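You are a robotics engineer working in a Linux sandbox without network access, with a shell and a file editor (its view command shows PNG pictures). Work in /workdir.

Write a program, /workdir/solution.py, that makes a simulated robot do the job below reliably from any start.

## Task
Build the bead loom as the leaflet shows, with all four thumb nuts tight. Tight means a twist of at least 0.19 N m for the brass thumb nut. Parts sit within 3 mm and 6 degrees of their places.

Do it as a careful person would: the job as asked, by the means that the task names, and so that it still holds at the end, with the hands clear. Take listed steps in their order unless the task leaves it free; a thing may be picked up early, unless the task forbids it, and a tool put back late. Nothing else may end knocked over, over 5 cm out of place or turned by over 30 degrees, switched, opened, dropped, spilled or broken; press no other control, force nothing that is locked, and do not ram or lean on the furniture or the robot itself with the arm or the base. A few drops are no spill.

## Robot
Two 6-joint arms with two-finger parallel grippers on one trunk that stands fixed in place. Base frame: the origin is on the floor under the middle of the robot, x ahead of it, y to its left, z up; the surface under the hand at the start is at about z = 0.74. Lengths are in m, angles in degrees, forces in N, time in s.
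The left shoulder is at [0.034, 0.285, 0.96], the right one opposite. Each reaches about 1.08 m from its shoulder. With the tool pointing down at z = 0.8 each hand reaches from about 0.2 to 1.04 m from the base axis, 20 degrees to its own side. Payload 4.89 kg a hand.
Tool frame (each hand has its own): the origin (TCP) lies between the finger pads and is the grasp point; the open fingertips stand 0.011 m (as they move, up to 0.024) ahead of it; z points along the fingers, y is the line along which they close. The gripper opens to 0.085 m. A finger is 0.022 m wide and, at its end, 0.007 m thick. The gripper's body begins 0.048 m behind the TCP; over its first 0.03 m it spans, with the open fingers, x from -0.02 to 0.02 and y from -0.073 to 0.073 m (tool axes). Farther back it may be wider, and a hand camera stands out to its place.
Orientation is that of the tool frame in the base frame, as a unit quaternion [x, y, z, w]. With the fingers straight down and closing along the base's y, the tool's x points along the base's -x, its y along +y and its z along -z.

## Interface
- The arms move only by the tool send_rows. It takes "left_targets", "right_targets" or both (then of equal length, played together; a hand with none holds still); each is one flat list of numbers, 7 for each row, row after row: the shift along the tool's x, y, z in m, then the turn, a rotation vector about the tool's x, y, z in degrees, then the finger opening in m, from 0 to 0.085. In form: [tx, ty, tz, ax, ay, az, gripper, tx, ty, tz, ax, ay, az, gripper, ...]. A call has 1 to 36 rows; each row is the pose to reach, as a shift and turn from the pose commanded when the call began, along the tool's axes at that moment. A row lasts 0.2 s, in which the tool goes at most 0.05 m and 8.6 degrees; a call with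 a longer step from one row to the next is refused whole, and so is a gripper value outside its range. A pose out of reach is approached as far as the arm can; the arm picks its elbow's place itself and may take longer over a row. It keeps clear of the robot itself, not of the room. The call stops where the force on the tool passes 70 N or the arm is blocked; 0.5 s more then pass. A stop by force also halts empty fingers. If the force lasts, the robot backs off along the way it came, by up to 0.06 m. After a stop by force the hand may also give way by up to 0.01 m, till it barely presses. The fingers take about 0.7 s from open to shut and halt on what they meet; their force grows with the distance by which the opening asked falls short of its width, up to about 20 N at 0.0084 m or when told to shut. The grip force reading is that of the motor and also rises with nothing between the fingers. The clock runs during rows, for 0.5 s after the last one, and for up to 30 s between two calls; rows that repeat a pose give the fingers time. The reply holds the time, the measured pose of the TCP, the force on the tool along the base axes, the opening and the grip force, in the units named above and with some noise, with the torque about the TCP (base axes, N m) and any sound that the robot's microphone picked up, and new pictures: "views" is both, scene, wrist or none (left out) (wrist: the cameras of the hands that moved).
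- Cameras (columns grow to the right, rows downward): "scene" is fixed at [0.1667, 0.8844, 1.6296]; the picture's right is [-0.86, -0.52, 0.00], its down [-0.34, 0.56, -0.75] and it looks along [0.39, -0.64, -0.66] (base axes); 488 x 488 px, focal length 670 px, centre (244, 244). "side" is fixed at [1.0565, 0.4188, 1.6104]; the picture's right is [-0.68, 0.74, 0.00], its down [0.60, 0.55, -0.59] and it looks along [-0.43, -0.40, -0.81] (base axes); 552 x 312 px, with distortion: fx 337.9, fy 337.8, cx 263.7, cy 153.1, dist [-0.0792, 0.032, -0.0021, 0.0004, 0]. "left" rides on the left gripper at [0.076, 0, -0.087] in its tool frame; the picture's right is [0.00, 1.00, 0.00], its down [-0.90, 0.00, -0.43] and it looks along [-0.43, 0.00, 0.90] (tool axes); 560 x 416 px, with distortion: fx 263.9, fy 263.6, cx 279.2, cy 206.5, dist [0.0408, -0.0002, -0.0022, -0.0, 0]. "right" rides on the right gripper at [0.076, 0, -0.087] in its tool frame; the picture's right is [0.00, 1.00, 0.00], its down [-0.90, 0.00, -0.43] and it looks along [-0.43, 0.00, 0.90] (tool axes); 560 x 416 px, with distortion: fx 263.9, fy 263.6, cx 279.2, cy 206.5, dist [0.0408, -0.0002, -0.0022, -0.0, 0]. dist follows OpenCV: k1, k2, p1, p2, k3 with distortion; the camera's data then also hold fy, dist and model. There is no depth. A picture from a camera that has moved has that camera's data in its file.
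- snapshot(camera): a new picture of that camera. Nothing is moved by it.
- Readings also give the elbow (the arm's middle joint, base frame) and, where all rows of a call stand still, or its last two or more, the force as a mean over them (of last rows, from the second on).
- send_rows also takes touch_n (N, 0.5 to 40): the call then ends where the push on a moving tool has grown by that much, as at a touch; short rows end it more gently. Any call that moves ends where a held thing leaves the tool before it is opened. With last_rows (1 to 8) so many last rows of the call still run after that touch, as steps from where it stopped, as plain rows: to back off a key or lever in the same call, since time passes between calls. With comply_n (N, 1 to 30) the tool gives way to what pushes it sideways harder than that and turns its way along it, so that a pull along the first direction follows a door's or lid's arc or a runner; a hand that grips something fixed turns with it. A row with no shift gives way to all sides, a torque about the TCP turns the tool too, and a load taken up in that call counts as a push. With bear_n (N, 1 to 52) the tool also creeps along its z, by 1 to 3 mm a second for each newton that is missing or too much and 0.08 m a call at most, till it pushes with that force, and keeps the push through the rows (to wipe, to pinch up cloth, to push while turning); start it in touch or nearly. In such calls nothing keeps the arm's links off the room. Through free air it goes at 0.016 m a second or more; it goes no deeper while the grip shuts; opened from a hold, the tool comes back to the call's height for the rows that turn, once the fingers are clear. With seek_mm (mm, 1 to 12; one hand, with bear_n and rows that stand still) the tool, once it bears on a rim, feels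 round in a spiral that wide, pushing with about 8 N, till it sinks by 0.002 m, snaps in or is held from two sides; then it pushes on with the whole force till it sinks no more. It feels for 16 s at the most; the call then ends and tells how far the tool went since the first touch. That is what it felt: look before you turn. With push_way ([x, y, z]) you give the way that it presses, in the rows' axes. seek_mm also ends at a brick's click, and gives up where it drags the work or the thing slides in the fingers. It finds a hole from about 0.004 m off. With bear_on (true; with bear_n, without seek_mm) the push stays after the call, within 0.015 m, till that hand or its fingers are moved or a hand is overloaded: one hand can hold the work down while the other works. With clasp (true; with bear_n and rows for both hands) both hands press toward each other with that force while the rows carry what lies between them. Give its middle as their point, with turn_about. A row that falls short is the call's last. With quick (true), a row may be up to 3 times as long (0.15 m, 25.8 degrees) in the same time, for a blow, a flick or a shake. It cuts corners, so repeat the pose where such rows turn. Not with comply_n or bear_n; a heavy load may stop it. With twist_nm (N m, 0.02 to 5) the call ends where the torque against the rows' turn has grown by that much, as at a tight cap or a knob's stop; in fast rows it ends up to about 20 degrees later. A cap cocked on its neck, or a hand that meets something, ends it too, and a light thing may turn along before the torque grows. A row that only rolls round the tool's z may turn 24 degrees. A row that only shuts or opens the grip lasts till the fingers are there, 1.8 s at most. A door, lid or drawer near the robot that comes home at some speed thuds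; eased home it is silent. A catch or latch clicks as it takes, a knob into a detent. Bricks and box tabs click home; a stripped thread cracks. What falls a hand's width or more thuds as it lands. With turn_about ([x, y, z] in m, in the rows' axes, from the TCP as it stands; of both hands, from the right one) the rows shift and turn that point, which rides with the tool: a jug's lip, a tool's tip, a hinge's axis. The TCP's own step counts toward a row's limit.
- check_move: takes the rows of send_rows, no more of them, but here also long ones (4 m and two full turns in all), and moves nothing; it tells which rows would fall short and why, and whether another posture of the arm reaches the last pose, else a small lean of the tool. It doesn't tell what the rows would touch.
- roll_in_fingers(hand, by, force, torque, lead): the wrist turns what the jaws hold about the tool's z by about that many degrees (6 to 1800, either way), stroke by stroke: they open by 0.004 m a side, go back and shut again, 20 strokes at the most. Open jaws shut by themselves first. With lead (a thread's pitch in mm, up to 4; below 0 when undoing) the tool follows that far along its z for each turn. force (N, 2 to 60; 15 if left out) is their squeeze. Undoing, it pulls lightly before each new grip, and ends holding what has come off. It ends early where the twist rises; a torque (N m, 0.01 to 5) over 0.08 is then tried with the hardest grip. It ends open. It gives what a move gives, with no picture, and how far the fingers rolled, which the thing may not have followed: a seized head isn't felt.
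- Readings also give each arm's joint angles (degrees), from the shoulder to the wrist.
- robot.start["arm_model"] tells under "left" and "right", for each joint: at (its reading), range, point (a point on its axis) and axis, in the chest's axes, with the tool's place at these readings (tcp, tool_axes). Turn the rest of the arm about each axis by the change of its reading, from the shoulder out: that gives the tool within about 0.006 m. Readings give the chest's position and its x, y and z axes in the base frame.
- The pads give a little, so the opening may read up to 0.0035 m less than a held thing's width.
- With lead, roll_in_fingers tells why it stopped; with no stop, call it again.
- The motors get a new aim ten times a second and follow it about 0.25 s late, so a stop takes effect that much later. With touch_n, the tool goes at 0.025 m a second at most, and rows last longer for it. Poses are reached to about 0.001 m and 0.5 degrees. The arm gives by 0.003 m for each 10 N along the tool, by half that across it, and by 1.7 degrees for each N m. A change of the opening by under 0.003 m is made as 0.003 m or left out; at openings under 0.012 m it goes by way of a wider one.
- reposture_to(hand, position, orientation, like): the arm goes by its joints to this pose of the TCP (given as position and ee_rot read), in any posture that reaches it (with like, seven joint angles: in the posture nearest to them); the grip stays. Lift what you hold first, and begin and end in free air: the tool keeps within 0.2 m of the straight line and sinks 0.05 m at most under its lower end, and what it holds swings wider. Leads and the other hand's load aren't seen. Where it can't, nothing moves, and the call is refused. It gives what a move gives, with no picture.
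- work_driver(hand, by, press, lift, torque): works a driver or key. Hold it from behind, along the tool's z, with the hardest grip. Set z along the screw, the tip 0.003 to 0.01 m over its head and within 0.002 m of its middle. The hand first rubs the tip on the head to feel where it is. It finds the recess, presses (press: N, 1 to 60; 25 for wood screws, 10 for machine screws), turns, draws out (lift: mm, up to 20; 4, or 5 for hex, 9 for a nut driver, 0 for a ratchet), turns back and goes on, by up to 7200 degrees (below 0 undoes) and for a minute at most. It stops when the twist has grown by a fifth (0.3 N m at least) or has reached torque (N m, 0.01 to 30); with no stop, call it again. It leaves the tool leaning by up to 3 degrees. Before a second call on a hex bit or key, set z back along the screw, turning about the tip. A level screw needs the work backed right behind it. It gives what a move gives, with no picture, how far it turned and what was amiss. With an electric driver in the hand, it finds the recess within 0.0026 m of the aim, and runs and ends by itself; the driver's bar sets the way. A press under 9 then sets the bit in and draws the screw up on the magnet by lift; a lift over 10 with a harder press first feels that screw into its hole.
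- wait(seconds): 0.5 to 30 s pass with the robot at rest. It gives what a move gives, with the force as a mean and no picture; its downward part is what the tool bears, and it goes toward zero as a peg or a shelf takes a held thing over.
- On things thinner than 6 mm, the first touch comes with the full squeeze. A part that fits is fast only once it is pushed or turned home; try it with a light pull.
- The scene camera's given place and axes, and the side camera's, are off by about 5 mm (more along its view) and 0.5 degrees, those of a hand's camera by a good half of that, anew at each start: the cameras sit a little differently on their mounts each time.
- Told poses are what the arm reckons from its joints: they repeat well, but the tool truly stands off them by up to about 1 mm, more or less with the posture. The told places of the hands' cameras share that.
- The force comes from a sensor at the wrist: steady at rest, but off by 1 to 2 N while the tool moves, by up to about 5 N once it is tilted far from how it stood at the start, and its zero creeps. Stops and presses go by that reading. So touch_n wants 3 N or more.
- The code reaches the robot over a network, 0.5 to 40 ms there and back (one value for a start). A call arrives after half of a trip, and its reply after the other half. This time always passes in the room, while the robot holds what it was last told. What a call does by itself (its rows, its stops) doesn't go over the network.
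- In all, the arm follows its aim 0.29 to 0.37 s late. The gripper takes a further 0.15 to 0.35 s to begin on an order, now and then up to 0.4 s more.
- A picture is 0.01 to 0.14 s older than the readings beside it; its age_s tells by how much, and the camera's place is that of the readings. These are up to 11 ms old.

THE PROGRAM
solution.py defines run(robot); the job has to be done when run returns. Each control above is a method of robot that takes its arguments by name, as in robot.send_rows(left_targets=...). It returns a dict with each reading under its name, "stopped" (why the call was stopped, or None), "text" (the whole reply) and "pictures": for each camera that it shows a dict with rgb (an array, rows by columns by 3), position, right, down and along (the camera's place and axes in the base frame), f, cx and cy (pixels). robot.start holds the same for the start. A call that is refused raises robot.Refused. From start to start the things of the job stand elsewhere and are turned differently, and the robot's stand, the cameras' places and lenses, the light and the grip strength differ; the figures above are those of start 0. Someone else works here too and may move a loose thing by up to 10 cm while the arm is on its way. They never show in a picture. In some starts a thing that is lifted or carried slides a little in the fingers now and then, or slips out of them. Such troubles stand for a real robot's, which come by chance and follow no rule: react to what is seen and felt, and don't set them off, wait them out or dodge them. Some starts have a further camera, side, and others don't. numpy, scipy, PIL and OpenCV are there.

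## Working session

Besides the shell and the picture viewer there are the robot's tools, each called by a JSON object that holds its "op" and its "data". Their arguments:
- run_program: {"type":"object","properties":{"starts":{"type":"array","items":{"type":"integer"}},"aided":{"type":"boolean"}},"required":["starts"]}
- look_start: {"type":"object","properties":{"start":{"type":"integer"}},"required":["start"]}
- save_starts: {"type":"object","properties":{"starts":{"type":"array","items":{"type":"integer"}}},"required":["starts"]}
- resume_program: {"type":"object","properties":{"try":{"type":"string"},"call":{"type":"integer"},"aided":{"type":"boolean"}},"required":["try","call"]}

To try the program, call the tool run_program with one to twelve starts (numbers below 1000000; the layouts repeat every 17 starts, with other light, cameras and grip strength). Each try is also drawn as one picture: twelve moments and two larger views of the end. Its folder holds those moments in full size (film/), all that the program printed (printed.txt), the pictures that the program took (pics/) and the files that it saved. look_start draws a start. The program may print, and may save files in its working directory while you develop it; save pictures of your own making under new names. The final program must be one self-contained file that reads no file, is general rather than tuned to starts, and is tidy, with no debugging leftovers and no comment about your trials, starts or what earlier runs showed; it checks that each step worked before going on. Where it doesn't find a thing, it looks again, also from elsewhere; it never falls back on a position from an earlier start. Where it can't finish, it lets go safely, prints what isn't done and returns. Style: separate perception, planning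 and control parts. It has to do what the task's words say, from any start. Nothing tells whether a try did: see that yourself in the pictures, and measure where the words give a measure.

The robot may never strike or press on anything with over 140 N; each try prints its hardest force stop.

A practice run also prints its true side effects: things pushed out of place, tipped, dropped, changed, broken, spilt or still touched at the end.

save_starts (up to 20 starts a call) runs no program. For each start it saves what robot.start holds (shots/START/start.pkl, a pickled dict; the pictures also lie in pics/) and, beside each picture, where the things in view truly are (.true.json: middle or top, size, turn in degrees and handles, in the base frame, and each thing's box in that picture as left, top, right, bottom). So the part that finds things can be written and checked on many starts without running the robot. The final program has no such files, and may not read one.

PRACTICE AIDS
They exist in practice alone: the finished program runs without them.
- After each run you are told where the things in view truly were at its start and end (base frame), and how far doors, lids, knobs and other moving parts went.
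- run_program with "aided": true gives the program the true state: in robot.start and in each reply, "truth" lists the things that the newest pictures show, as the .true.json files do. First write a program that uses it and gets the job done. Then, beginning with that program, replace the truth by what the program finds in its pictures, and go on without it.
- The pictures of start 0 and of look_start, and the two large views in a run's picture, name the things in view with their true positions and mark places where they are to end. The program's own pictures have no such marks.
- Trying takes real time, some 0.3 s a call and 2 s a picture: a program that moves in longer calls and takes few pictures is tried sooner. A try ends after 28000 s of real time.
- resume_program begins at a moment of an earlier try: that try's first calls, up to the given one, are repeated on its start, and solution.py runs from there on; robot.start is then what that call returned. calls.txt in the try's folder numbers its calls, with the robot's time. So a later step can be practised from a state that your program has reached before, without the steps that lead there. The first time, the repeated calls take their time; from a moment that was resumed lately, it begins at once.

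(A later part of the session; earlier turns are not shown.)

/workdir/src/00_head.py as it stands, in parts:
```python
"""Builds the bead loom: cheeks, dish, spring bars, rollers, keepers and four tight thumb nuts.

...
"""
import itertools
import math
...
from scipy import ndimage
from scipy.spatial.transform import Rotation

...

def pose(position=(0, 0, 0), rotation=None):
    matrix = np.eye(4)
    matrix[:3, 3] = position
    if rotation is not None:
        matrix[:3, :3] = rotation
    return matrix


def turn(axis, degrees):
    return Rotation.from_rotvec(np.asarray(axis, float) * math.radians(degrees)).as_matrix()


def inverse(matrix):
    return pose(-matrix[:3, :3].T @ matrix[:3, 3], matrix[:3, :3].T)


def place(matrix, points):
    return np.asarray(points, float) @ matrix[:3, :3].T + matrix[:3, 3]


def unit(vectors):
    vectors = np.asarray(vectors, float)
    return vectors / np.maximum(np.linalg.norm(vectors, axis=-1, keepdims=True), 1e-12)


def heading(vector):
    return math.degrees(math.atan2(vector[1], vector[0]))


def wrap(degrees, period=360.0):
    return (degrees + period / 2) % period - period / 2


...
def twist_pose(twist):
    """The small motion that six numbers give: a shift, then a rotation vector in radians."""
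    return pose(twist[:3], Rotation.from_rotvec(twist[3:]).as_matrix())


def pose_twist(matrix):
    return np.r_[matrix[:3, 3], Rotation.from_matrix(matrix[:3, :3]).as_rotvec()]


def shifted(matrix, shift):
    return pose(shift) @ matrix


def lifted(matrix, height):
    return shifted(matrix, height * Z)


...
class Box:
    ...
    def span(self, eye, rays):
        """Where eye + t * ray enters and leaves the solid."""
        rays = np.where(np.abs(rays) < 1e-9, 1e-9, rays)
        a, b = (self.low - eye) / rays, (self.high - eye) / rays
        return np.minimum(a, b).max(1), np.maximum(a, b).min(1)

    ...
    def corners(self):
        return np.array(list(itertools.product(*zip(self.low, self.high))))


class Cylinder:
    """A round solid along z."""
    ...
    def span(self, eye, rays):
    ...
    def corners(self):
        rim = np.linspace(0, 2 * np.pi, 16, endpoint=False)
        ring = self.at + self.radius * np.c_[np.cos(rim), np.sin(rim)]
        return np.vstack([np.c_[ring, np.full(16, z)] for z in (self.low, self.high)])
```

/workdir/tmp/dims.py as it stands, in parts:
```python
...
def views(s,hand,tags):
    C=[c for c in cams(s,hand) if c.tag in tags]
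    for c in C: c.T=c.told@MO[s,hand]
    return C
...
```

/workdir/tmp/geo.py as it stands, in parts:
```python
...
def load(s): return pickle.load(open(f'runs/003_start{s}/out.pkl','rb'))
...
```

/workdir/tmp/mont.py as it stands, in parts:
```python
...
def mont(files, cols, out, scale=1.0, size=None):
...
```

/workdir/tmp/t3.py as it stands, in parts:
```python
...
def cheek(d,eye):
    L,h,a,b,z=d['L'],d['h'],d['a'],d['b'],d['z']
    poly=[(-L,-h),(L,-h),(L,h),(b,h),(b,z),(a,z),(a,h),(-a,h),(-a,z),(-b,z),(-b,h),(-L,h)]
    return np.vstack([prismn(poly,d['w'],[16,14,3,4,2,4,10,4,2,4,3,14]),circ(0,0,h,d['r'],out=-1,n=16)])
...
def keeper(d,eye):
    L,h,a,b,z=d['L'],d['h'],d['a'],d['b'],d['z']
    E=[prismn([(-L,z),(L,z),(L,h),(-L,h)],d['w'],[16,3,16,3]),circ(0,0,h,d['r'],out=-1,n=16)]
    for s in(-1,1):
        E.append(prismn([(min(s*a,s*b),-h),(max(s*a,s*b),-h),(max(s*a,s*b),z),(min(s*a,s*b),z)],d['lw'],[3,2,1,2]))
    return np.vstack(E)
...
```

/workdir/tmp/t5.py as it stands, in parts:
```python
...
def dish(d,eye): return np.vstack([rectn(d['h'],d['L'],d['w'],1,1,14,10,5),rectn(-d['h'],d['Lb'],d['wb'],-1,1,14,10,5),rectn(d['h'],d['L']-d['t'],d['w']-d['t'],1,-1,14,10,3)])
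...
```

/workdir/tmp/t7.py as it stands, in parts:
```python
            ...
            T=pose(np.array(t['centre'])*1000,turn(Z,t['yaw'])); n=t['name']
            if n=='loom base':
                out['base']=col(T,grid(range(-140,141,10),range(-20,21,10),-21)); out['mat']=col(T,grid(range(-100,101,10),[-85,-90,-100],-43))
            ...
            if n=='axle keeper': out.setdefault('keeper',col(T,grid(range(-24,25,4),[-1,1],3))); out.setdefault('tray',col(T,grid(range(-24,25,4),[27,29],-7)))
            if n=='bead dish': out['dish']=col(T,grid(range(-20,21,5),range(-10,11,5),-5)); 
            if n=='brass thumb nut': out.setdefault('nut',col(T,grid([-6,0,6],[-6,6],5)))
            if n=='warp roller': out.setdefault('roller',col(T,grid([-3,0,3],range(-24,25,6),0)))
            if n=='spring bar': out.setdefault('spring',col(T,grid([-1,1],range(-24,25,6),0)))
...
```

```bash
cd /workdir
cat > src/10_shapes.py <<'E'

# ============================================================================ the things and their shapes
# An edge sample is a row: point, tangent, the normals of the two faces that meet there, and
# a flag for the rim of a hollow, which is darker inside than outside.

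def straight_edge(start, end, normal, other_normal, step, hollow=False):
    start, end = np.asarray(start, float), np.asarray(end, float)
    length = np.linalg.norm(end - start)
    count = max(1, round((length - 2) / step))
    along = 1 + (np.arange(count) + 0.5) / count * (length - 2)
    rest = np.r_[unit(end - start), unit(normal), unit(other_normal), hollow]
    return np.c_[start + along[:, None] * rest[:3], np.tile(rest, (count, 1))]


def ring_edge(radius, z, normal, other_normal, count, hollow=False):
    """A circle round z; each normal is given as (outward, up)."""
    angle = (np.arange(count) + 0.5) * 2 * np.pi / count
    out = np.c_[np.cos(angle), np.sin(angle), np.zeros(count)]
    normals = [unit(n[0] * out + n[1] * Z) for n in (normal, other_normal)]
    return np.c_[radius * out + z * Z, np.cross(Z, out), normals[0], normals[1], np.full(count, hollow)]


def frame_edges(half_x, half_y, z, normal, other_normal, step, at=(0, 0), corner=0.0, hollow=False):
    """A level rectangle without its corners; each normal is given as (outward, up)."""
    middle, edges = np.array([at[0], at[1], z], float), []
    for out, along, far, long in ((X, Y, half_x, half_y), (Y, X, half_y, half_x)):
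        for side in (out, -out):
            normals = [n[0] * side + n[1] * Z for n in (normal, other_normal)]
            ends = [middle + far * side + sign * (long - corner) * along for sign in (-1, 1)]
            edges.append(straight_edge(*ends, *normals, step, hollow))
    return np.vstack(edges)


def upright_edges(half_x, half_y, low, high, step, at=(0, 0)):
    return np.vstack([straight_edge((at[0] + a * half_x, at[1] + b * half_y, low),
                                    (at[0] + a * half_x, at[1] + b * half_y, high), a * X, b * Y, step)
                      for a, b in itertools.product((-1, 1), repeat=2)])


def turned_edges(profile, count):
    """The circles of a turned part whose (radius, z) outline runs from its foot to its top."""
    steps = np.diff(profile, axis=0)
    normals = [(0, -1)] + [(dz, -dr) for dr, dz in steps] + [(0, 1)]
    return np.vstack([ring_edge(*point, below, above, count)
                      for point, below, above in zip(profile, normals, normals[1:])])


def flank_edges(cylinder, eye, step=3.0):
    """The two lines that bound a cylinder as seen from a point."""
    toward = np.r_[eye[:2] - cylinder.at, 0]
    spread = math.degrees(math.acos(min(1.0, cylinder.radius / max(np.linalg.norm(toward), 1e-6))))
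    edges = []
    for side in (-1, 1):
        out = turn(Z, side * spread) @ unit(toward)
        foot = np.r_[cylinder.at, 0] + cylinder.radius * out
        facing = np.cross(out, Z) * side
        edges.append(straight_edge(foot + cylinder.low * Z, foot + cylinder.high * Z,
                                   out + facing, out - facing, step))
    return np.vstack(edges)


class Shape:
    """What a kind of thing looks like: solids that hide and block, and edges that show."""

    def __init__(self, name, solids, edges=(), flanks=()):
        self.name, self.solids, self.flanks = name, solids, flanks
        self.fixed_edges = np.vstack(edges) if len(edges) else np.zeros((0, 13))
        self.corners = np.vstack([solid.corners() for solid in solids])
        self.radius = np.linalg.norm(self.corners, axis=1).max()

    def edges(self, eye):
        return np.vstack([self.fixed_edges] + [flank_edges(flank, eye) for flank in self.flanks])

    def distance(self, points):
        return np.min([solid.distance(points) for solid in self.solids], axis=0)

    def filling(self, step):
        """Points spread evenly through the solids."""
        axes = [np.linspace(low + 1, high - 1, max(2, round((high - low) / step)))
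                for low, high in zip(self.corners.min(0), self.corners.max(0))]
        points = np.stack(np.meshgrid(*axes), -1).reshape(-1, 3)
        return points[self.distance(points) < 0]


class Thing:
    def __init__(self, shape, where):
        self.shape, self.pose = shape, where

    @property
    def position(self):
        return self.pose[:3, 3]

    def distance(self, points):
        return self.shape.distance(place(inverse(self.pose), points))


UP, DOWN, OUT, IN = (0, 1), (0, -1), (1, 0), (-1, 0)

BASE_TOP, POCKET_FLOOR, RECESS_FLOOR, STUD_TOP = 22.0, 16.0, 18.0, 86.0
STUDS = [(x, y) for x in (-105.0, 105.0) for y in (-40.0, 40.0)]
NOTCH_OFFSET, NOTCH_DEPTH, AXLE_RADIUS = 19.0, 12.0, 3.0
TRAY_FLOOR, TRAY_RIM = 6.0, 12.0


def base_shape():
    edges = [frame_edges(150, 60, BASE_TOP, UP, OUT, 6),
             frame_edges(36, 26, BASE_TOP, UP, IN, 4, hollow=True)]
    edges += [frame_edges(32.6, 7.6, BASE_TOP, UP, IN, 3.5, at=stud, hollow=True) for stud in STUDS]
    solids = [Box((-150, -60, 0), (150, 60, BASE_TOP))] + [Cylinder(3, BASE_TOP, STUD_TOP, at) for at in STUDS]
    return Shape('loom base', solids, edges, [Cylinder(3, STUD_TOP - 14, STUD_TOP - 2, at) for at in STUDS])


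def cheek_shape():
    floor, inner, outer = 23 - NOTCH_DEPTH, NOTCH_OFFSET - 3.4, NOTCH_OFFSET + 3.4
    edges = [frame_edges(30.5, 5.5, -23, DOWN, (1, -1), 3), frame_edges(32, 7, -21.5, (1, -1), OUT, 3),
             upright_edges(32, 7, -21.5, 22.4, 3)]
    edges += [ring_edge(3.3, 23 * up, (0, up), IN, 14, hollow=True) for up in (-1, 1)]
    for a, b in itertools.product((-1, 1), repeat=2):
        for start, end in ((0, inner - 1.5), (outer + 1.5, 32)):
            edges.append(straight_edge((a * start, b * 7, 22.4), (a * end, b * 7, 22.4), b * Y, b * Y + Z, 2.5))
            edges.append(straight_edge((a * start, b * 6.4, 23), (a * end, b * 6.4, 23), Z, b * Y + Z, 2.5))
        edges.append(straight_edge((a * inner, b * 7, floor), (a * outer, b * 7, floor), Z, b * Y, 2.5))
        wall, facing = a * (NOTCH_OFFSET + b * 3.4), -a * b * X
        edges += [straight_edge((wall, y, floor), (wall, y, 21.5), facing, y * Y, 2.5) for y in (-7, 7)]
        edges.append(straight_edge((wall, -6.4, 21.5), (wall, 6.4, 21.5), facing, facing + Z, 2.5))
        lip = wall + a * b * 1.5
        edges.append(straight_edge((lip, -6.4, 23), (lip, 6.4, 23), Z, facing + Z, 2.5))
    for a in (-1, 1):
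        edges.append(straight_edge((a * 32, -6.4, 22.4), (a * 32, 6.4, 22.4), a * X, a * X + Z, 2.5))
        edges.append(straight_edge((a * 31.4, -6.4, 23), (a * 31.4, 6.4, 23), Z, a * X + Z, 2.5))
    solids = [Box((-32, -7, -23), (32, 7, floor)), Box((-inner, -7, floor), (inner, 7, 23))]
    solids += [Box((a * outer, -7, floor), (a * 32, 7, 23)) for a in (-1, 1)]
    return Shape('cheek', solids, edges)


def keeper_shape():
    edges = [frame_edges(32, 7, -2.5, DOWN, OUT, 2.5), upright_edges(32, 7, -2.5, 5.5, 2.5)]
    edges += [ring_edge(3.3, z, (0, np.sign(z)), IN, 14, hollow=True) for z in (-2.5, 7.5)]
    solids = [Box((-32, -7, -2.5), (32, 7, 7.5))]
    for a in (-1, 1):
        edges.append(straight_edge((-32, a * 7, 5.5), (32, a * 7, 5.5), a * Y, a * Y + Z, 2.5))
        edges.append(straight_edge((-32, a * 5, 7.5), (32, a * 5, 7.5), Z, a * Y + Z, 2.5))
        edges.append(straight_edge((a * 32, -5, 7.5), (a * 32, 5, 7.5), Z, a * X, 2.0))
        edges.append(frame_edges(2.4, 6.5, -7.5, DOWN, OUT, 2.5, at=(a * NOTCH_OFFSET, 0)))
        edges.append(upright_edges(3, 6.8, -6.5, -2.5, 2.5, at=(a * NOTCH_OFFSET, 0)))
        solids.append(Box((a * NOTCH_OFFSET - 3, -6.8, -7.5), (a * NOTCH_OFFSET + 3, 6.8, -2.5)))
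    return Shape('keeper', solids, edges)


def nut_shape():
    edges = [turned_edges([(11.4, -3), (12.2, -2.2), (12.2, 6.2), (11.4, 7)], 30),
             ring_edge(6.0, -7, DOWN, OUT, 14)]
    edges += [ring_edge(3.55, 7 * up, (0, up), IN, 14, hollow=True) for up in (-1, 1)]
    return Shape('nut', [Cylinder(12.2, -3, 7), Cylinder(6.0, -7, -3)], edges, [Cylinder(12.2, -2.5, 6.5)])


def bar_shape(name, radius, bevel):
    body = turned_edges([(radius - bevel, -32), (radius, bevel - 32), (radius, 32 - bevel), (radius - bevel, 32)],
                        round(2.2 * radius))
    tips = [ring_edge(2.7, 52 * end, (0, end), OUT, 10) for end in (-1, 1)]
    flanks = [Cylinder(radius, -29, 29), Cylinder(2.8, 33, 51), Cylinder(2.8, -51, -33)]
    return Shape(name, [Cylinder(radius, -32, 32), Cylinder(AXLE_RADIUS, -52, 52)], [body] + tips, flanks)


def dish_shape():
    edges = [frame_edges(35, 25, 9, UP, OUT, 3, corner=5), frame_edges(32, 22, 9, UP, IN, 3, corner=3),
             frame_edges(35, 25, -7.5, OUT, (1, -1), 3, corner=5),
             frame_edges(33.5, 23.5, -9, DOWN, (1, -1), 3, corner=5)]
    solids = [Box((-35, -25, -9), (35, 25, -6))]
    for a in (-1, 1):
        solids += [Box((a * 32, -25, -9), (a * 35, 25, 9)), Box((-35, a * 22, -9), (35, a * 25, 9))]
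    return Shape('dish', solids, edges)


def tray_shape(half_x, half_y, cradles=()):
    edges = [frame_edges(half_x - 0.5, half_y - 0.5, TRAY_RIM - 0.8, UP, OUT, 6, corner=6),
             frame_edges(half_x - 3.7, half_y - 3.7, TRAY_RIM - 0.8, UP, IN, 6, corner=6, hollow=True)]
    solids = [Box((-half_x, -half_y, 0), (half_x, half_y, TRAY_FLOOR))]
    for a in (-1, 1):
        solids += [Box((a * (half_x - 4), -half_y, 0), (a * half_x, half_y, TRAY_RIM)),
                   Box((-half_x, a * (half_y - 4), 0), (half_x, a * half_y, TRAY_RIM))]
    for x, y in cradles:
        solids.append(Box((x - 4, y - 8.5, 0), (x + 4, y + 8.5, 19)))
        for a in (-1, 1):
            solids.append(Box((x - 4, y + a * 4.2, 19), (x + 4, y + a * 8.5, 25)))
            edges.append(frame_edges(4, 2.15, 25, UP, OUT, 3, at=(x, y + a * 6.35)))
    return Shape('tray', solids, edges)


BASE, CHEEK, KEEPER, NUT, DISH = base_shape(), cheek_shape(), keeper_shape(), nut_shape(), dish_shape()
ROLLER, SPRING = bar_shape('roller', 11.0, 2.0), bar_shape('spring bar', 6.9, 1.9)
BARS = (ROLLER, SPRING)
TRAYS = (tray_shape(125, 95), tray_shape(125, 105, list(itertools.product((8, 92), (-66, -22, 22, 66)))))


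# The hand, in its tool frame.

CAMERA_MOUNT = pose((76.3, -0.1, -86.65), turn(Y, -25.49) @ turn(Z, 90))
FULLY_OPEN = 85.0


def fingertip(opening):
    """How far the fingertips stand ahead of the TCP; they swing forward as they close."""
    link, lever = 58.8, 37.6
    return 10.7 + math.sqrt(link ** 2 - (lever - (FULLY_OPEN - opening) / 2) ** 2) - math.sqrt(link ** 2 - lever ** 2)


def hand_shape(opening):
    tip, gap = fingertip(opening), opening / 2
    solids = [Box((-20, -45, -140), (20, 45, -55))]
    for a in (-1, 1):
        solids += [Box((-11, a * gap, tip - 37.5), (11, a * (gap + 6.6), tip)),
                   Box((-8, a * (gap + 6.6), tip - 40), (8, a * (gap + 13.5), tip - 6)),
                   Box((-14, a * (gap + 0.5), tip - 60), (14, a * (gap + 24), tip - 37)),
                   Box((-20, a * (0.75 * gap + 1), tip - 110), (20, a * (gap + 48), tip - 48))]
    return Shape('hand', solids)


def pads_shape(opening):
    """The edges of the finger pads that the hand's own camera sees."""
    tip, gap, edges = fingertip(opening), opening / 2, []
    for a in (-1, 1):
        edges += [straight_edge((-11, a * gap, tip - 30), (-11, a * gap, tip - 5), -X, -a * Y, 2),
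                  straight_edge((-6, a * gap, tip), (6, a * gap, tip), Z, -a * Y, 2),
                  straight_edge((11, a * (gap + 6.55), tip - 36), (11, a * (gap + 6.55), tip - 5), X, a * Y, 2.5),
                  straight_edge((11, a * (gap + 1.45), tip - 36), (11, a * (gap + 1.45), tip - 5), X, X, 2.5),
                  straight_edge((11, a * (gap + 1), tip - 37.4), (11, a * (gap + 7), tip - 37.4), X, -Z, 1.2),
                  straight_edge((10.1, a * (gap + 0.3), tip - 2.1), (10.1, a * (gap + 6.6), tip - 2.1), X, Z, 1.0)]
    return Shape('pads', [Box((-1, -1, 100), (1, 1, 101))], edges)

E
cat > src/20_view.py <<'E'

# ============================================================================ perception: pictures

def ramp(values, zero, one):
    return np.clip((values - zero) / (one - zero), 0, 1)


def sample(image, pixels, border=0.0):
    """The image's values at pixel positions, of any array shape."""
    flat = np.asarray(pixels, np.float32).reshape(-1, 2)
    grid = np.pad(flat, ((0, -len(flat) % 1000), (0, 0))).reshape(-1, 1000, 2)
    if not len(flat):
        return np.zeros(pixels.shape[:-1] + image.shape[2:], np.float32)
    values = cv2.remap(image, grid, None, cv2.INTER_LINEAR, borderValue=(border,) * 4)
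    return values.reshape((-1,) + image.shape[2:])[:len(flat)].reshape(pixels.shape[:-1] + image.shape[2:])


class Camera:
    """What is learnt about a hand's camera: how it sits off its told place, and its colour cast."""

    def __init__(self):
        self.error = np.eye(4)
        self.cast = np.array([0.03, -0.31])


def told_camera_pose(picture):
    left, _, right = np.linalg.svd(np.c_[picture['right'], picture['down'], picture['along']])
    return pose(1000 * np.asarray(picture['position']), left @ right)


class View:
    """One picture of a hand's camera."""

    def __init__(self, picture, camera, opening):
        self.camera, self.opening = camera, opening
        self.told = told_camera_pose(picture)
        self.tool = self.told @ inverse(CAMERA_MOUNT)
        self.hand = Thing(hand_shape(opening), self.tool)
        self.focal = np.array([picture['f'], picture.get('fy', picture['f'])], float)
        self.centre = np.array([picture['cx'], picture['cy']], float)
        self.distortion = np.asarray(picture.get('dist', np.zeros(5)), float)
        self.rgb = np.asarray(picture['rgb'])
        self.size = np.array(self.rgb.shape[1::-1])

    @property
    def pose(self):
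        return self.told @ self.camera.error

    @property
    def eye(self):
        return self.pose[:3, 3]

    def project(self, points):
        """Pixel positions; points behind or far beside the camera land outside the picture."""
        local = place(inverse(self.pose), points)
        depth = np.maximum(local[..., 2], 1e-3)
        x, y = np.clip(local[..., 0] / depth, -3, 3), np.clip(local[..., 1] / depth, -3, 3)
        k1, k2, p1, p2, k3 = self.distortion
        r2 = x * x + y * y
        radial = 1 + r2 * (k1 + r2 * (k2 + r2 * k3))
        bent = np.stack([x * radial + 2 * p1 * x * y + p2 * (r2 + 2 * x * x),
                         y * radial + p1 * (r2 + 2 * y * y) + 2 * p2 * x * y], -1)
        return bent * self.focal + self.centre

    def inside(self, pixels, margin=5):
        return ((pixels > margin) & (pixels < self.size - 1 - margin)).all(-1)

    @functools.cached_property
    def smooth(self):
        return cv2.GaussianBlur(self.rgb.astype(np.float32), (0, 0), 0.7)

    @functools.cached_property
    def slopes(self):
        return [cv2.Scharr(self.smooth, cv2.CV_32F, *way) / 32 for way in ((1, 0), (0, 1))]

    @functools.cached_property
    def clear(self):
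        """1 where the picture shows the room, 0 where the hand is in the way."""
        mask = np.zeros(self.rgb.shape[:2], np.uint8)
        for solid in self.hand.shape.solids:
            cv2.fillConvexPoly(mask, self.outline(solid, self.tool), 1)
        return 1 - cv2.dilate(mask, np.ones((7, 7), np.uint8)).astype(np.float32)

    def outline(self, solid, where):
        return cv2.convexHull(np.round(self.project(place(where, solid.corners()))).astype(np.int32))

    def silhouette(self, thing):
        mask = np.zeros(self.rgb.shape[:2], np.uint8)
        for solid in thing.shape.solids:
            cv2.fillConvexPoly(mask, self.outline(solid, thing.pose), 1)
        return mask

    @functools.cached_property
    def tint(self):
        """Per pixel: log red over green, log blue over green, and log brightness against the room's."""
        red, green, blue = np.log(self.smooth + 4).transpose(2, 0, 1)
        return np.dstack([red - green, blue - green, green - np.median(green[self.clear > 0])])

    def material(self, name):
        """How much each pixel looks like a material, from 0 to 1."""
        red, blue, light = (self.tint - np.r_[self.camera.cast, 0]).astype(np.float32).transpose(2, 0, 1)
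        cool = blue + 0.6 * red
        return {
            'mat': lambda: ramp(red, -0.02, -0.09) * ramp(red, -0.36, -0.28) * ramp(cool, 0.14, 0.08),
            'pale wood': lambda: ramp(red, -0.02, 0.05) * ramp(cool, 0.11, 0.06) * ramp(cool, -0.25, -0.15)
            * ramp(red, 0.5, 0.4),
            'red wood': lambda: ramp(red, 0.37, 0.47) * ramp(cool, -0.1, 0.0) * ramp(blue, -0.03, -0.11),
            'dark wood': lambda: ramp(light, -0.4, -0.75) * ramp(cool, 0.08, 0.16) * ramp(red, 0.12, 0.22)
            * ramp(blue, -0.2, -0.1),
            'teal': lambda: ramp(red, -0.26, -0.36),
            'brass': lambda: ramp(cool, -0.12, -0.24),
            'steel': lambda: ramp(cool, 0.05, 0.15) * ramp(red, 0.26, 0.16) * ramp(red, -0.2, -0.1),
        }[name]()


def hidden(points, eye, things):
    """Which of the points the things hide from an eye; a point on a surface is not hidden by it."""
    covered = np.zeros(len(points), bool)
    if not len(points):
        return covered
    reach = np.linalg.norm(points - eye, axis=1)
    rays = (points - eye) / reach[:, None]
    for thing in things:
        toward = thing.position - eye
        along = rays @ toward
        near = np.flatnonzero((toward @ toward - along ** 2 < thing.shape.radius ** 2)
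                              & (along - thing.shape.radius < reach) & ~covered)
        if len(near):
            local_eye, local_rays = place(inverse(thing.pose), eye), rays[near] @ thing.pose[:3, :3]
            for solid in thing.shape.solids:
                enter, leave = solid.span(local_eye, local_rays)
                covered[near] |= (np.minimum(leave, reach[near]) - enter > 3.0) & (leave > 0) \
                    | (leave - enter > 0.3) & (leave > 0) & (enter < reach[near] - 8)
    return covered


def crowded(pixels, along, points, tangents, outer, gap=2.8):
    """Which samples lie too close to another edge in the picture to be told from it."""
    pairs = cKDTree(pixels).query_pairs(5.0, output_type='ndarray')
    i, j = np.vstack([pairs, pairs[:, ::-1]]).T
    apart = pixels[j] - pixels[i]
    across = np.abs(apart[:, 0] * along[i, 1] - apart[:, 1] * along[i, 0])
    other_edge = np.linalg.norm(np.cross(points[j] - points[i], tangents[i]), axis=1) > 0.75
    other_edge &= np.abs((tangents[i] * tangents[j]).sum(1)) > 0.97
    clash = (across < gap) & (np.abs((along[i] * along[j]).sum(1)) > 0.8) & other_edge & (outer[j] | ~outer[i])
    return np.isin(np.arange(len(pixels)), i[clash])


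class Edges:
    """The edge samples of a thing that a view should show, and where it does show them."""

    def __init__(self, thing, view, blockers):
        eye = place(inverse(thing.pose), view.eye)
        rows = thing.shape.edges(eye)
        sight = unit(eye - rows[:, :3])
        facing = np.c_[(sight * rows[:, 6:9]).sum(1), (sight * rows[:, 9:12]).sum(1)]
        points = place(thing.pose, rows[:, :3])
        keep = (facing.max(1) > 0.03) & (np.abs((sight * rows[:, 3:6]).sum(1)) < 0.93)
        keep &= view.inside(view.project(points))
        keep[keep] = ~hidden(points[keep], view.eye, [thing] + blockers)
        rows, points, outer = rows[keep], points[keep], facing[keep].min(1) < 0.03
        pixels = view.project(points)
        along = unit(view.project(points + 0.1 * rows[:, 3:6] @ thing.pose[:3, :3].T) - pixels)
        keep = ~crowded(pixels, along, rows[:, :3], rows[:, 3:6], outer) if len(rows) else np.zeros(0, bool)
        self.view, self.local, self.along = view, rows[keep, :3], along[keep]
        self.pixels, self.outer = pixels[keep], outer[keep]
        self.normal = np.c_[-self.along[:, 1], self.along[:, 0]]
        inward = view.project(points[keep] + 0.1 * rows[keep, 9:12] @ thing.pose[:3, :3].T) - self.pixels
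        self.darker = np.sign((inward * self.normal).sum(1)) * rows[keep, 12]

    def measure(self, reach):
        """Finds the likeliest step of colour across each sample, within a reach in pixels."""
        steps = np.arange(-reach - 0.5, reach + 0.6, 0.25)
        line = self.pixels[:, None] + steps[None, :, None] * self.normal[:, None]
        slope = sum(sample(image, line + side * self.along[:, None]) * self.normal[:, None, k:k + 1]
                    for side in (-1, 0, 1) for k, image in enumerate(self.view.slopes)) / 3
        strength = np.linalg.norm(slope, axis=2)
        strength *= np.where(self.darker[:, None] * slope.sum(2) > 0, 0.3, 1)
        strength = ndimage.gaussian_filter1d(strength, 1.6, axis=1)
        middle = strength[:, 1:-1]
        peaks = (middle > strength[:, :-2]) & (middle >= strength[:, 2:])
        score = peaks * middle * np.exp(-0.5 * (steps[1:-1] / (0.7 * reach)) ** 2)
        row, best = np.arange(len(score)), score.argmax(1) + 1
        before, peak, after = (strength[row, best + k] for k in (-1, 0, 1))
        self.offset = steps[best] + 0.125 * (before - after) / np.minimum(before - 2 * peak + after, -1e-6)
        self.weight = ramp(peak, 3, 14) * peaks[row, best - 1]
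        self.found = self.pixels + self.offset[:, None] * self.normal
        return self

    def misfit(self, where):
        """Residuals in pixels at a pose, the points, and how the residuals grow as the points move."""
        points = place(where, self.local)
        pixels = self.view.project(points)
        gradient = np.stack([((self.view.project(points + 0.01 * axis) - pixels) * self.normal).sum(1) / 0.01
                             for axis in (X, Y, Z)], 1)
        return ((pixels - self.found) * self.normal).sum(1), points, gradient

    def agreement(self):
        return self.weight * np.exp(-0.5 * (self.offset / 0.8) ** 2)


def motion_rows(points, gradient, frame):
    """How residuals grow as their points shift along and turn about the axes of a frame."""
    return np.c_[gradient @ frame[:3, :3], np.cross(points - frame[:3, 3], gradient) @ frame[:3, :3]]


def robust_weights(residual, weight, reach):
    return weight / (1 + (residual / max(0.45, reach / 4)) ** 2) / 0.6 ** 2


def looseness(shift, degrees):
    """Spreads of a pose: along, then about, the axes of the frame that a fit is given."""
    return np.r_[np.broadcast_to(shift, 3), np.radians(np.broadcast_to(degrees, 3))]


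LEVEL = looseness((10, 10, 1.0), (0.02, 0.02, 20))
FREE = looseness(10, 20)
BETWEEN_PADS = looseness((4, 0.2, 4), (0.2, 10, 0.3))


def fit(thing, views, others=(), spread=LEVEL, reaches=(5, 3, 2, 1.5), axes=None):
    """Moves a thing so that its edges lie on those of the views. Returns the share that do."""
    frame = pose(thing.position, axes)
    held, twist = inverse(frame) @ thing.pose, np.zeros(6)
    for reach in reaches:
        seen = [Edges(thing, view, [view.hand, *others]).measure(reach) for view in views]
        for _ in range(3):
            normal, pull = np.diag(spread ** -2.0), -twist / spread ** 2
            for edges in seen:
                residual, points, gradient = edges.misfit(thing.pose)
                rows = motion_rows(points, gradient, pose(thing.position, axes))
                weight = robust_weights(residual, edges.weight, reach)
                normal, pull = normal + rows.T @ (rows * weight[:, None]), pull - rows.T @ (residual * weight)
            twist = twist + np.linalg.solve(normal, pull)
            thing.pose = frame @ twist_pose(twist) @ held
    return agreement(thing, views, others)


def agreement(thing, views, others=()):
    """The share of a thing's edges that the views show where they should be."""
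    marks = np.concatenate([Edges(thing, view, [view.hand, *others]).measure(2).agreement() for view in views])
    return marks.sum() / max(len(marks), 20)


def calibrate(camera, views, base, reaches=(9, 6, 4, 3, 2, 1.5)):
    """Finds how a camera sits on its hand, from the finger pads and from the base in several views."""
    spread = np.r_[looseness((20, 20, 5), (0.05, 0.05, 10)), looseness(4, 0.5)]
    start, twist = base.pose, np.zeros(12)
    camera.error = np.eye(4)
    for reach in reaches:
        pads = [Thing(pads_shape(view.opening), view.tool) for view in views]
        seen = [(base, Edges(base, view, [view.hand]).measure(reach)) for view in views]
        seen += [(pad, Edges(pad, view, []).measure(1.5 * reach)) for pad, view in zip(pads, views)]
        for _ in range(3):
            normal, pull = np.diag(spread ** -2.0), -twist / spread ** 2
            for thing, edges in seen:
                residual, points, gradient = edges.misfit(thing.pose)
                rows = np.c_[motion_rows(points, gradient, base.pose) * (thing is base),
                             -motion_rows(points, gradient, edges.view.pose)]
                weight = robust_weights(residual, edges.weight, reach) * (1 if thing is base else 0.5)
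                normal, pull = normal + rows.T @ (rows * weight[:, None]), pull - rows.T @ (residual * weight)
            twist = twist + np.linalg.solve(normal, pull)
            base.pose, camera.error = start @ twist_pose(twist[:6]), twist_pose(twist[6:])
    return agreement(base, views)


def balance_colours(camera, views, base):
    """Takes the camera's colour cast from the base's wood and the mat round it."""
    along = np.linspace(-140, 140, 29)
    tints = []
    for across, z in (((-20, -10, 0, 10, 20), BASE_TOP), ((-90, -80, 80, 90), 0)):
        points = place(base.pose, [(x, y, z) for x in along for y in across])
        found = []
        for view in views:
            pixels = view.project(points)
            shown = (sample(view.clear, pixels) > 0.99) & ~hidden(points, view.eye, [base])
            found.append(sample(view.tint, pixels[shown])[:, :2])
        tints.append(np.median(np.vstack(found), axis=0))
    wood, mat = tints
    camera.cast = (wood + mat) / 2 if wood[0] - mat[0] > 0.18 else wood - (0.16, -0.11)

E
sed -i 's/^import itertools/import functools\nimport itertools/; s/^from scipy.spatial.transform/from scipy.spatial import cKDTree\nfrom scipy.spatial.transform/' src/00_head.py
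cat > tmp/common.py <<'E'
import pickle, sys, glob, json, time
sys.path.insert(0,'/workdir/tmp'); from mont import mont
for f in sorted(glob.glob('/workdir/src/*.py')): exec(compile(open(f).read(),f,'exec'))
np.set_printoptions(precision=2,suppress=True,linewidth=170)
def draw(view,things,others=(),box=None,z=3,pad=12,hand=True):
    E=[Edges(t,view,([view.hand] if hand else [])+[o for o in others if o is not t]).measure(2) for t in things]
    uv=np.vstack([e.pixels for e in E]+[view.project(np.array([t.position for t in things]))])
    if box is None: box=np.r_[np.clip(uv.min(0)-pad,0,view.size-20),np.maximum(uv.max(0)+pad,20)].astype(int)
    box=np.array(box)
    im=cv2.resize(view.rgb[box[1]:box[3],box[0]:box[2],::-1],None,fx=z,fy=z,interpolation=cv2.INTER_CUBIC)
    for e in E:
        for p,a in zip((e.pixels-box[:2]+.5)*z-.5,e.agreement()): cv2.circle(im,(int(p[0]*16),int(p[1]*16)),int(8+3*z),(0,255,0) if a>.5 else (255,0,255),-1,cv2.LINE_AA,4)
    return im
def truth(s,name): return [pose(np.array(t['centre'])*1000,turn(Z,t['yaw'])) for t in json.load(open(f'/workdir/shots/{s}/pics/000_side.true.json'))['things'] if t['name']==name]
E
cat > tmp/t8.py <<'E'
exec(open('tmp/common.py').read())
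MO=pickle.load(open('tmp/mounts.pkl','rb')); ims=[]
for s in(0,1,11):
  D=pickle.load(open(f'runs/003_start{s}/out.pkl','rb'))
  for hand in('left','right'):
    cam=Camera(); V=lambda tag:[View(r['pictures'][hand],cam,r[hand+'_grip_width']*1000) for r in D if hand in r['pictures'] and r['tag']==tag]
    B=V('base'); F=V('finger'); base=Thing(BASE,lifted(truth(s,'loom base')[0],-43)); t=time.time()
    q=calibrate(cam,[B[0],B[2],B[5],F[3]],base); balance_colours(cam,B,base)
    d=pose_twist(inverse(CAMERA_MOUNT@MO[s,hand]@inverse(CAMERA_MOUNT))@CAMERA_MOUNT@cam.error@inverse(CAMERA_MOUNT))
    print(s,hand,round(q,2),base.position,d[:3],np.degrees(d[3:]),cam.cast,round(time.time()-t,2))
    if hand=='left':
        C=V('left'); T=[Thing(CHEEK,p) for p in truth(s,'loom cheek')[:3]]+[Thing(KEEPER,p) for p in truth(s,'axle keeper')[:2]]
        for x in (T[0],T[3]):
            O=[o for o in T if o is not x]
            q=fit(x,C,O); ps=[]
            for c in C:
                y=Thing(x.shape,x.pose); qq=fit(y,[c],O,looseness((10,10,.1),(.02,.02,20))); ps.append(np.r_[y.position[:2]-x.position[:2],qq])
            print('   ',x.shape.name,round(q,2),x.position-base.position*Z,*np.array(ps))
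        if s==0:
            im=F[3].rgb[:,:,::-1].copy(); im[F[3].clear==0,2]=150; im2=F[0].rgb[:,:,::-1].copy(); im2[F[0].clear==0,2]=150
            ims+=[im[200:],im2[200:]]
mont(ims,2,'tmp/a.png')
E
python3 tmp/t8.py
```

```text
0 left 0.95 [733.78 -24.93 739.65] [-0.18 -0.16 -0.28] [-0.03  0.08  0.08] [-0.04 -0.25] 0.3
    cheek 0.85 [616.03 213.86  28.42] [-0.11 -0.06  0.9 ] [0.39 0.16 0.86] [-0.35  0.2   0.9 ] [-0.25  0.08  0.87] [-0.09 -0.18  0.85] [0.03 0.07 0.85]
    keeper 0.54 [594.97 305.5   13.19] [-0.23 -0.06  0.58] [0.03 0.12 0.51] [0.22 0.13 0.64] [-0.47 -0.07  0.52] [ 0.02 -0.2   0.52] [-0.07 -0.32  0.47]
0 right 0.94 [734.58 -24.1  741.59] [-0.02 -0.01 -0.06] [-0.07  0.06  0.22] [ 0.01 -0.3 ] 0.23
1 left 0.93 [549.73 -68.48 740.18] [-0.24  0.09  0.33] [ 0.04  0.06 -0.02] [ 0.04 -0.3 ] 0.23
    cheek 0.71 [467.12 168.61  28.52] [-0.11  0.07  0.74] [ 0.19 -0.06  0.73] [-0.03  0.04  0.65] [ 0.06 -0.03  0.7 ] [ 0.02 -0.07  0.83] [-0.17  0.1   0.76]
    keeper 0.56 [464.22 262.42  13.63] [-0.09  0.05  0.56] [ 0.24 -0.12  0.66] [ 0.04 -0.02  0.67] [0.09 0.06 0.49] [-0.1  -0.09  0.47] [-0.05  0.05  0.6 ]
1 right 0.96 [549.45 -69.17 740.92] [-0.59  0.07  0.73] [0.03 0.07 0.  ] [ 0.02 -0.29] 0.23
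11 left 0.94 [668.17 -16.29 739.84] [-0.29 -0.09  0.46] [-0.04  0.06 -0.05] [ 0.04 -0.25] 0.23
    cheek 0.76 [524.08 244.48  28.96] [ 0.07 -0.04  0.79] [0.02 0.1  0.72] [ 0.16 -0.15  0.75] [-0.08 -0.18  0.81] [0.01 0.01 0.84] [-0.09  0.1   0.79]
    keeper 0.62 [527.39 338.    14.04] [0.02 0.02 0.62] [-0.02  0.18  0.72] [ 0.14 -0.15  0.62] [-0.11 -0.29  0.56] [-0.06  0.09  0.58] [-0.04  0.28  0.71]
11 right 0.95 [668.03 -16.29 740.88] [-0.3  -0.1  -0.09] [-0.06  0.07  0.03] [ 0.   -0.25] 0.24
```

View /workdir/tmp/a.png

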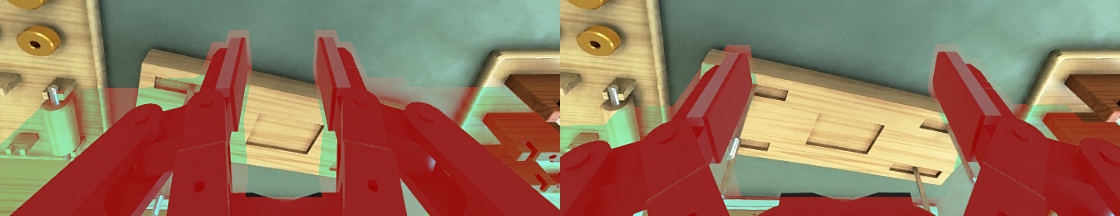

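```bash
cd /workdir; cat > src/50_arm.py <<'E'

# ============================================================================ control: one arm

ROW_SHIFT, ROW_TURN, ROWS_PER_CALL = 45.0, 8.0, 36


def between(start, end, share):
    twist = pose_twist(inverse(start) @ end)
    return start @ twist_pose(twist * share)


class Arm:
    """Moves one hand by poses in the base frame and keeps its latest readings."""

    def __init__(self, robot, side):
        self.robot, self.side, self.camera = robot, side, Camera()
        self.offset = np.zeros(3)
        self.asked_opening = FULLY_OPEN
        self.take_in(robot.start)

    def take_in(self, reply):
        told = pose(1000 * np.array(reply[self.side + '_position']),
                    Rotation.from_quat(reply[self.side + '_ee_rot']).as_matrix())
        self.opening = 1000 * reply[self.side + '_grip_width']
        self.force = np.array(reply[self.side + '_wrist_force'])
        self.stopped, self.reply = reply['stopped'], reply
        picture = (reply.get('pictures') or {}).get(self.side)
        self.view = None if picture is None else View(picture, self.camera, min(self.opening, FULLY_OPEN))
        if self.view:
            self.offset = self.view.tool[:3, 3] - told[:3, 3]
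        self.tool = self.view.tool if self.view else shifted(told, self.offset)

    def send(self, poses, opening=None, look=False, **options):
        if opening is not None:
            self.asked_opening = float(np.clip(opening, 0, FULLY_OPEN))
        rows = []
        for twist in (pose_twist(inverse(self.tool) @ goal) for goal in poses):
            rows += [*(twist[:3] / 1000).tolist(), *np.degrees(twist[3:]).tolist(), self.asked_opening / 1000]
        if look:
            options['views'] = 'wrist'
        self.take_in(self.robot.send_rows(**{self.side + '_targets': rows}, **options))

    def move(self, *goals, step=ROW_SHIFT, rest=0, look=False, **options):
        """Goes through the goals on straight lines. Returns False where something stopped it."""
        poses, last = [], self.tool
        for goal in goals:
            twist = pose_twist(inverse(last) @ goal)
            count = math.ceil(max(np.linalg.norm(twist[:3]) / step, math.degrees(np.linalg.norm(twist[3:])) / ROW_TURN, 1))
            poses += [between(last, goal, (k + 1) / count) for k in range(count)]
            last = goal
        poses += [last] * rest
        if len(poses) <= ROWS_PER_CALL:
            self.send(poses, look=look, **options)
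            return not self.stopped
        self.send(poses[:ROWS_PER_CALL], **options)
        return not self.stopped and self.move(*poses[ROWS_PER_CALL:], step=step * 1.05, look=look, **options)

    def error(self, goal):
        twist = pose_twist(inverse(self.tool) @ goal)
        return np.linalg.norm(twist[:3]), math.degrees(np.linalg.norm(twist[3:]))

    def settle(self, goal, shift=0.2, degrees=0.15):
        """Takes out what a move has left over, in free air."""
        for _ in range(3):
            off, turned = self.error(goal)
            if off < shift and turned < degrees:
                break
            self.move(goal, rest=1)

    def look(self):
        self.send([self.tool], look=True)
        return self.view

    def grip(self, opening, look=False):
        self.send([self.tool] * 3, opening, look=look)

E
cat > dev/e4.py <<'E'
import pickle
def facing(yaw): return turn(Z, yaw) @ np.diag([-1.0, 1, -1])
def run(robot):
    A = {s: Arm(robot, s) for s in ('left', 'right')}; L, R = A['left'], A['right']
    get = lambda n: [pose(np.array(x['centre']) * 1000, turn(Z, x['yaw'])) for x in robot.start['truth'] if x['name'] == n]
    base = Thing(BASE, lifted(get('loom base')[0], -43)); byaw = heading(base.pose[:3, 0])
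    park = {'left': pose((450, 450, 1000), facing(0)), 'right': pose((450, -450, 1000), facing(0))}
    out = []
    def log(a, tag):
        print(f"{tag:10s} t={a.reply['time_s']:.0f}", (place(inverse(base.pose), a.tool[:3, 3])).round(2), 'F', a.force, 'T', a.reply[a.side + '_ft_torque'], 'w', a.opening, (a.stopped or '')[:70])
    def keep(a, tag, things): out.append((tag, a.side, a.reply['pictures'][a.side], a.opening, a.camera.error.copy(), [(t.shape.name, t.pose.copy()) for t in things]))
    zs = {}
    for a in (R, L):
        (L if a is R else R).move(park['left' if a is R else 'right'])
        V = []
        for yaw in (-80, 80, 0):
            Rm = facing(yaw); a.move(pose(base.position + Rm @ (30, 0, 0) + 165 * Z, Rm), rest=1, look=True, opening=35 if yaw == 0 else 85); V.append(a.view)
        print('calib', calibrate(a.camera, V, base), base.position); balance_colours(a.camera, V, base); zs[a.side] = base.position[2]
    placed = []
    def rise(a, z=890): a.move(lifted(a.tool, max(0, z - a.tool[2, 3])))
    def pick(a, t, yaw, width, tipz, opening):
        Rm = facing(yaw); G = lambda: pose((*t.position[:2], tipz(t) + fingertip(width)), Rm)
        a.move(pose((*t.position[:2], 890), Rm), lifted(G(), 45), opening=opening, rest=1, look=True)
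        t.pose = lifted(t.pose, zs[a.side] - 740.5)
        q = fit(t, [a.view], spread=looseness((10, 10, .2), (.02, .02, 20)))
        ax = t.pose[:3, 2] if t.shape in BARS else t.pose[:3, 0]
        if t.shape is not NUT: Rm = facing(yaw + wrap(heading(ax) - yaw, 90))
        a.move(lifted(G(), 25), G(), step=15, rest=1); print('  err', np.round(a.error(G()), 2)); a.settle(G()); print('  err', np.round(a.error(G()), 2))
        a.grip(0, look=True); log(a, 'grip')
        H0 = inverse(a.tool) @ t.pose
        q2 = fit(t, [a.view], spread=BETWEEN_PADS, axes=a.tool[:3, :3]); H = inverse(a.tool) @ t.pose; keep(a, 'held', [t])
        d = pose_twist(H @ inverse(H0)); print('  pick', t.shape.name, round(q, 2), round(q2, 2), H0[:3, 3].round(2), H[:3, 3].round(2), np.degrees(d[3:]).round(2))
        rise(a); return H0
    def put(a, t, H, seat, clear, first):
        goal = lambda: base.pose @ seat @ inverse(H)
        top = lifted(goal(), clear); a.move(lifted(top, max(0, 890 - top[2, 3])), top, rest=1, look=True)
        base.pose[2, 3] = zs[a.side]; t.pose = a.tool @ H; b0 = base.position.copy()
        q = fit(base, [a.view], [t] + placed, looseness((10, 10, .1), (.02, .02, 20)))
        q2 = fit(t, [a.view], spread=BETWEEN_PADS, axes=a.tool[:3, :3]); H1 = inverse(a.tool) @ t.pose; keep(a, 'hover', [t, base])
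        print('  hover', round(q, 2), (base.position - b0).round(2), round(q2, 2), (H1 - H)[:3, 3].round(2), np.degrees(pose_twist(H1 @ inverse(H))[3:]).round(2))
        a.settle(lifted(goal(), clear)); log(a, 'above')
        z = lambda: round(place(inverse(base.pose), place(a.tool, H[:3, 3]))[2] - seat[2, 3], 2)
        a.move(lifted(goal(), clear - first), step=2, touch_n=4); log(a, f'in {z()}')
        if t.shape is not NUT:
            a.move(lifted(goal(), -4), step=4, touch_n=8); log(a, f'down {z()}')
        t.pose = base.pose @ seat
    def free(a, t, opening):
        a.grip(opening); a.move(lifted(a.tool, 50), step=20, rest=1, look=True); placed.append(t)
        q = fit(t, [a.view], [base], looseness((3, 3, 3), (.02, .02, 3))); keep(a, 'after', [t, base])
        print('  after', round(q, 2), (inverse(base.pose) @ t.pose)[:3, 3].round(2)); rise(a)
    try:
        for T, stud in zip(get('loom cheek'), STUDS[::-1]):
            t = Thing(CHEEK, T); H = pick(L, t, heading(T[:3, 0]), 14, lambda t: t.position[2] + 3, 32)
            put(L, t, H, pose((*stud, POCKET_FLOOR + 23)), 74, 12); free(L, t, 24)
        L.move(park['left'])
        t = Thing(DISH, get('bead dish')[0]); H = pick(R, t, 0, 50, lambda t: t.position[2] - 3, 66)
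        put(R, t, H, pose((0, 0, RECESS_FLOOR + 9)), 20, 12); free(R, t, 60)
        for name, shape, off in (('spring bar', SPRING, -19), ('warp roller', ROLLER, 19)):
            for T, end in zip(get(name), (-1, 1)):
                t = Thing(shape, T @ pose(rotation=turn(X, 90))); w = 14 if shape is SPRING else 22
                H = pick(R, t, 0, w, lambda t: t.position[2] - 7, w + 12)
                seat = pose((end * (105 + off), 0, POCKET_FLOOR + 37), turn(X, 90))
                put(R, t, H, seat, 22, 16); free(R, t, w + 7)
        R.move(park['right'])
        for T, stud in zip(get('axle keeper'), STUDS[::-1]):
            t = Thing(KEEPER, T); H = pick(L, t, heading(T[:3, 0]), 14, lambda t: t.position[2] - 1.5, 32)
            put(L, t, H, pose((*stud, POCKET_FLOOR + 48.5)), 30, 14); free(L, t, 24)
        L.move(park['left'])
    finally:
        pickle.dump(out, open('out.pkl', 'wb'))
E
cat src/*.py dev/e4.py > solution.py
```

```text
(no output)
```

{"op": "run_program", "data": {"starts": [16], "aided": true}}

```text
start 16: the program ran to its end; ended at 367 s after 219 calls; force stops 0; side effects: none; picture: runs/006_start16/film.png
truly, at the start (base frame, m): loom base middle [0.557, -0.056, 0.783], turned -69.0 degrees; loom cheek middle [0.492, 0.185, 0.769], turned -86.0 degrees; axle keeper middle [0.486, 0.279, 0.753], turned -86.0 degrees; loom cheek middle [0.549, 0.189, 0.769], turned -86.0 degrees; axle keeper middle [0.544, 0.282, 0.753], turned -86.0 degrees; loom cheek middle [0.607, 0.192, 0.769], turned -86.0 degrees; axle keeper middle [0.602, 0.286, 0.753], turned -86.0 degrees; loom cheek middle [0.665, 0.196, 0.769], turned -86.0 degrees; axle keeper middle [0.659, 0.29, 0.753], turned -86.0 degrees;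 warp roller middle [0.61, -0.298, 0.762], turned -90.0 degrees; spring bar middle [0.61, -0.342, 0.762], turned -90.0 degrees; warp roller middle [0.61, -0.386, 0.762], turned -90.0 degrees; spring bar middle [0.61, -0.43, 0.762], turned -90.0 degrees; bead dish middle [0.494, -0.425, 0.755], turned 0.0 degrees; brass thumb nut middle [0.452, -0.342, 0.753], turned 18.0 degrees; brass thumb nut middle [0.643, -0.487, 0.748], turned -103.0 degrees
truly, at the end (base frame, m): loom base middle [0.557, -0.056, 0.783], turned -69.0 degrees; loom cheek middle [0.486, 0.184, 0.769], turned -86.0 degrees; axle keeper middle [0.632, -0.14, 0.786], turned -59.0 degrees; loom cheek middle [0.557, -0.169, 0.782], turned -69.0 degrees; axle keeper middle [0.558, -0.168, 0.81], turned -65.0 degrees; loom cheek middle [0.557, 0.056, 0.782], turned -69.0 degrees; axle keeper middle [0.556, 0.056, 0.807], turned -69.0 degrees; loom cheek middle [0.482, 0.027, 0.782], turned -69.0 degrees; axle keeper middle [0.482, 0.028, 0.807], turned -69.0 degrees; warp roller middle [0.512, 0.06, 0.796], turned -69.0 degrees; spring bar middle [0.527, 0.025, 0.796], turned -69.0 degrees; warp roller middle [0.603, -0.172, 0.784], turned -69.0 degrees; spring bar middle [0.596, -0.132, 0.782], turned -66.0 degrees; bead dish middle [0.557, -0.057, 0.768], turned -69.0 degrees; brass thumb nut middle [0.452, -0.342, 0.753], turned 18.0 degrees; brass thumb nut middle [0.643, -0.487, 0.748], turned -103.0 degrees
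 0.5] T [-0.06, -0.03, 0.01] w 14.0 
  pick keeper 0.52 0.4 [-0.3   0.55 22.77] [-5.200e-01  1.000e-02  2.263e+01] [-0.05  2.13  0.13]
  hover 0.81 [0.25 0.15 0.02] 0.41 [-0.63 -0.52  0.33] [-0.05  1.84  0.04]
above      t=280 [105.48  40.07 117.85] F [-0.2 -0.1  0.2] T [0.02, -0.04, 0.02] w 14.0 
in 15.67   t=283 [104.69  39.09 102.94] F [0.2 0.3 0.7] T [-0.04, 0.01, 0.01] w 14.0 
down -3.72 t=284 [104.54  40.    83.54] F [-0.2  0.4  0.6] T [-0.06, -0.03, 0.01] w 14.0 
  after 0.3 [105.84  39.1   63.7 ]
  err [0.63 0.41]
  err [0.75 0.26]
grip       t=298 [-320.38  109.33   35.05] F [0.  0.  0.4] T [0.01, 0.0, 0.01] w 14.0 
  pick keeper 0.46 0.36 [ 0.37 -0.47 23.09] [-0.07 -0.07 23.41] [0.04 1.69 0.23]
  hover 0.8 [-0.07 -0.09  0.08] 0.37 [-1.3   0.35  1.34] [0.03 1.52 0.08]
above      t=306 [105.12 -39.94 117.71] F [0.  0.1 0.2] T [0.01, 0.0, 0.01] w 14.0 
in 16.12   t=309 [105.04 -39.38 103.71] F [0. 0. 0.] T [0.0, -0.01, 0.01] w 14.0 
down 2.92  t=310 [106.   -39.43  90.51] F [0.  0.2 2.9] T [0.01, -0.03, 0.02] w 14.0 stopped in row 6 (left hand): the force on the tool changed by as much
  after 0.38 [105.1  -39.98  68.56]
  err [0.7  0.19]
  err [0.44 0.37]
grip       t=325 [-302.53  164.     34.32] F [0.1 0.4 0.5] T [-0.05, 0.01, 0.01] w 14.0 
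  pick keeper 0.49 0.34 [ 0.67 -0.19 22.4 ] [ 0.79 -0.08 22.21] [0.01 1.58 0.12]
  hover 0.79 [-0.16  0.08  0.01] 0.28 [ 1.98 -0.15 -3.39] [0.   4.61 0.08]
above      t=332 [-104.18   41.24  116.26] F [-0.6 -0.3  0.6] T [0.04, -0.08, 0.01] w 14.0 
in 16.66   t=334 [-104.07   39.8   103.56] F [-0.3  0.1  0.6] T [-0.02, -0.04, 0.02] w 14.0 
down 1.76  t=336 [-104.3    39.68   88.66] F [-0.5 -0.1  1.5] T [-0.04, -0.07, 0.01] w 14.0 stopped in row 6 (left hand): the force on the tool changed by as much
  after 0.52 [-104.37   39.93   63.64]
  err [0.47 0.37]
  err [0.79 0.17]
grip       t=349 [-286.83  219.64   34.61] F [-0.5 -0.5  0.5] T [0.09, -0.09, 0.0] w 14.0 
  pick keeper 0.5 0.34 [-1.080e+00  2.000e-02  2.265e+01] [-1.18 -0.05 23.08] [-0.01  2.03 -0.15]
  hover 0.65 [-0.23 -0.08  0.03] 0.38 [ 0.33 -0.05 -0.09] [-0.    2.29 -0.21]
above      t=356 [-105.59  -39.77  117.16] F [-0.3 -0.5 -0.1] T [0.07, -0.05, 0.0] w 14.0 
in 15.81   t=358 [-105.82  -39.9   102.96] F [-0.3 -0.3  0.5] T [0.03, -0.06, 0.01] w 14.0 
down 2.01  t=360 [-105.99  -39.83   89.16] F [-0.1 -0.2  1.5] T [0.01, -0.08, 0.0] w 14.0 stopped in row 5 (left hand): the force on the tool changed by as much
  after 0.48 [-104.44  -39.94   63.98]
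```

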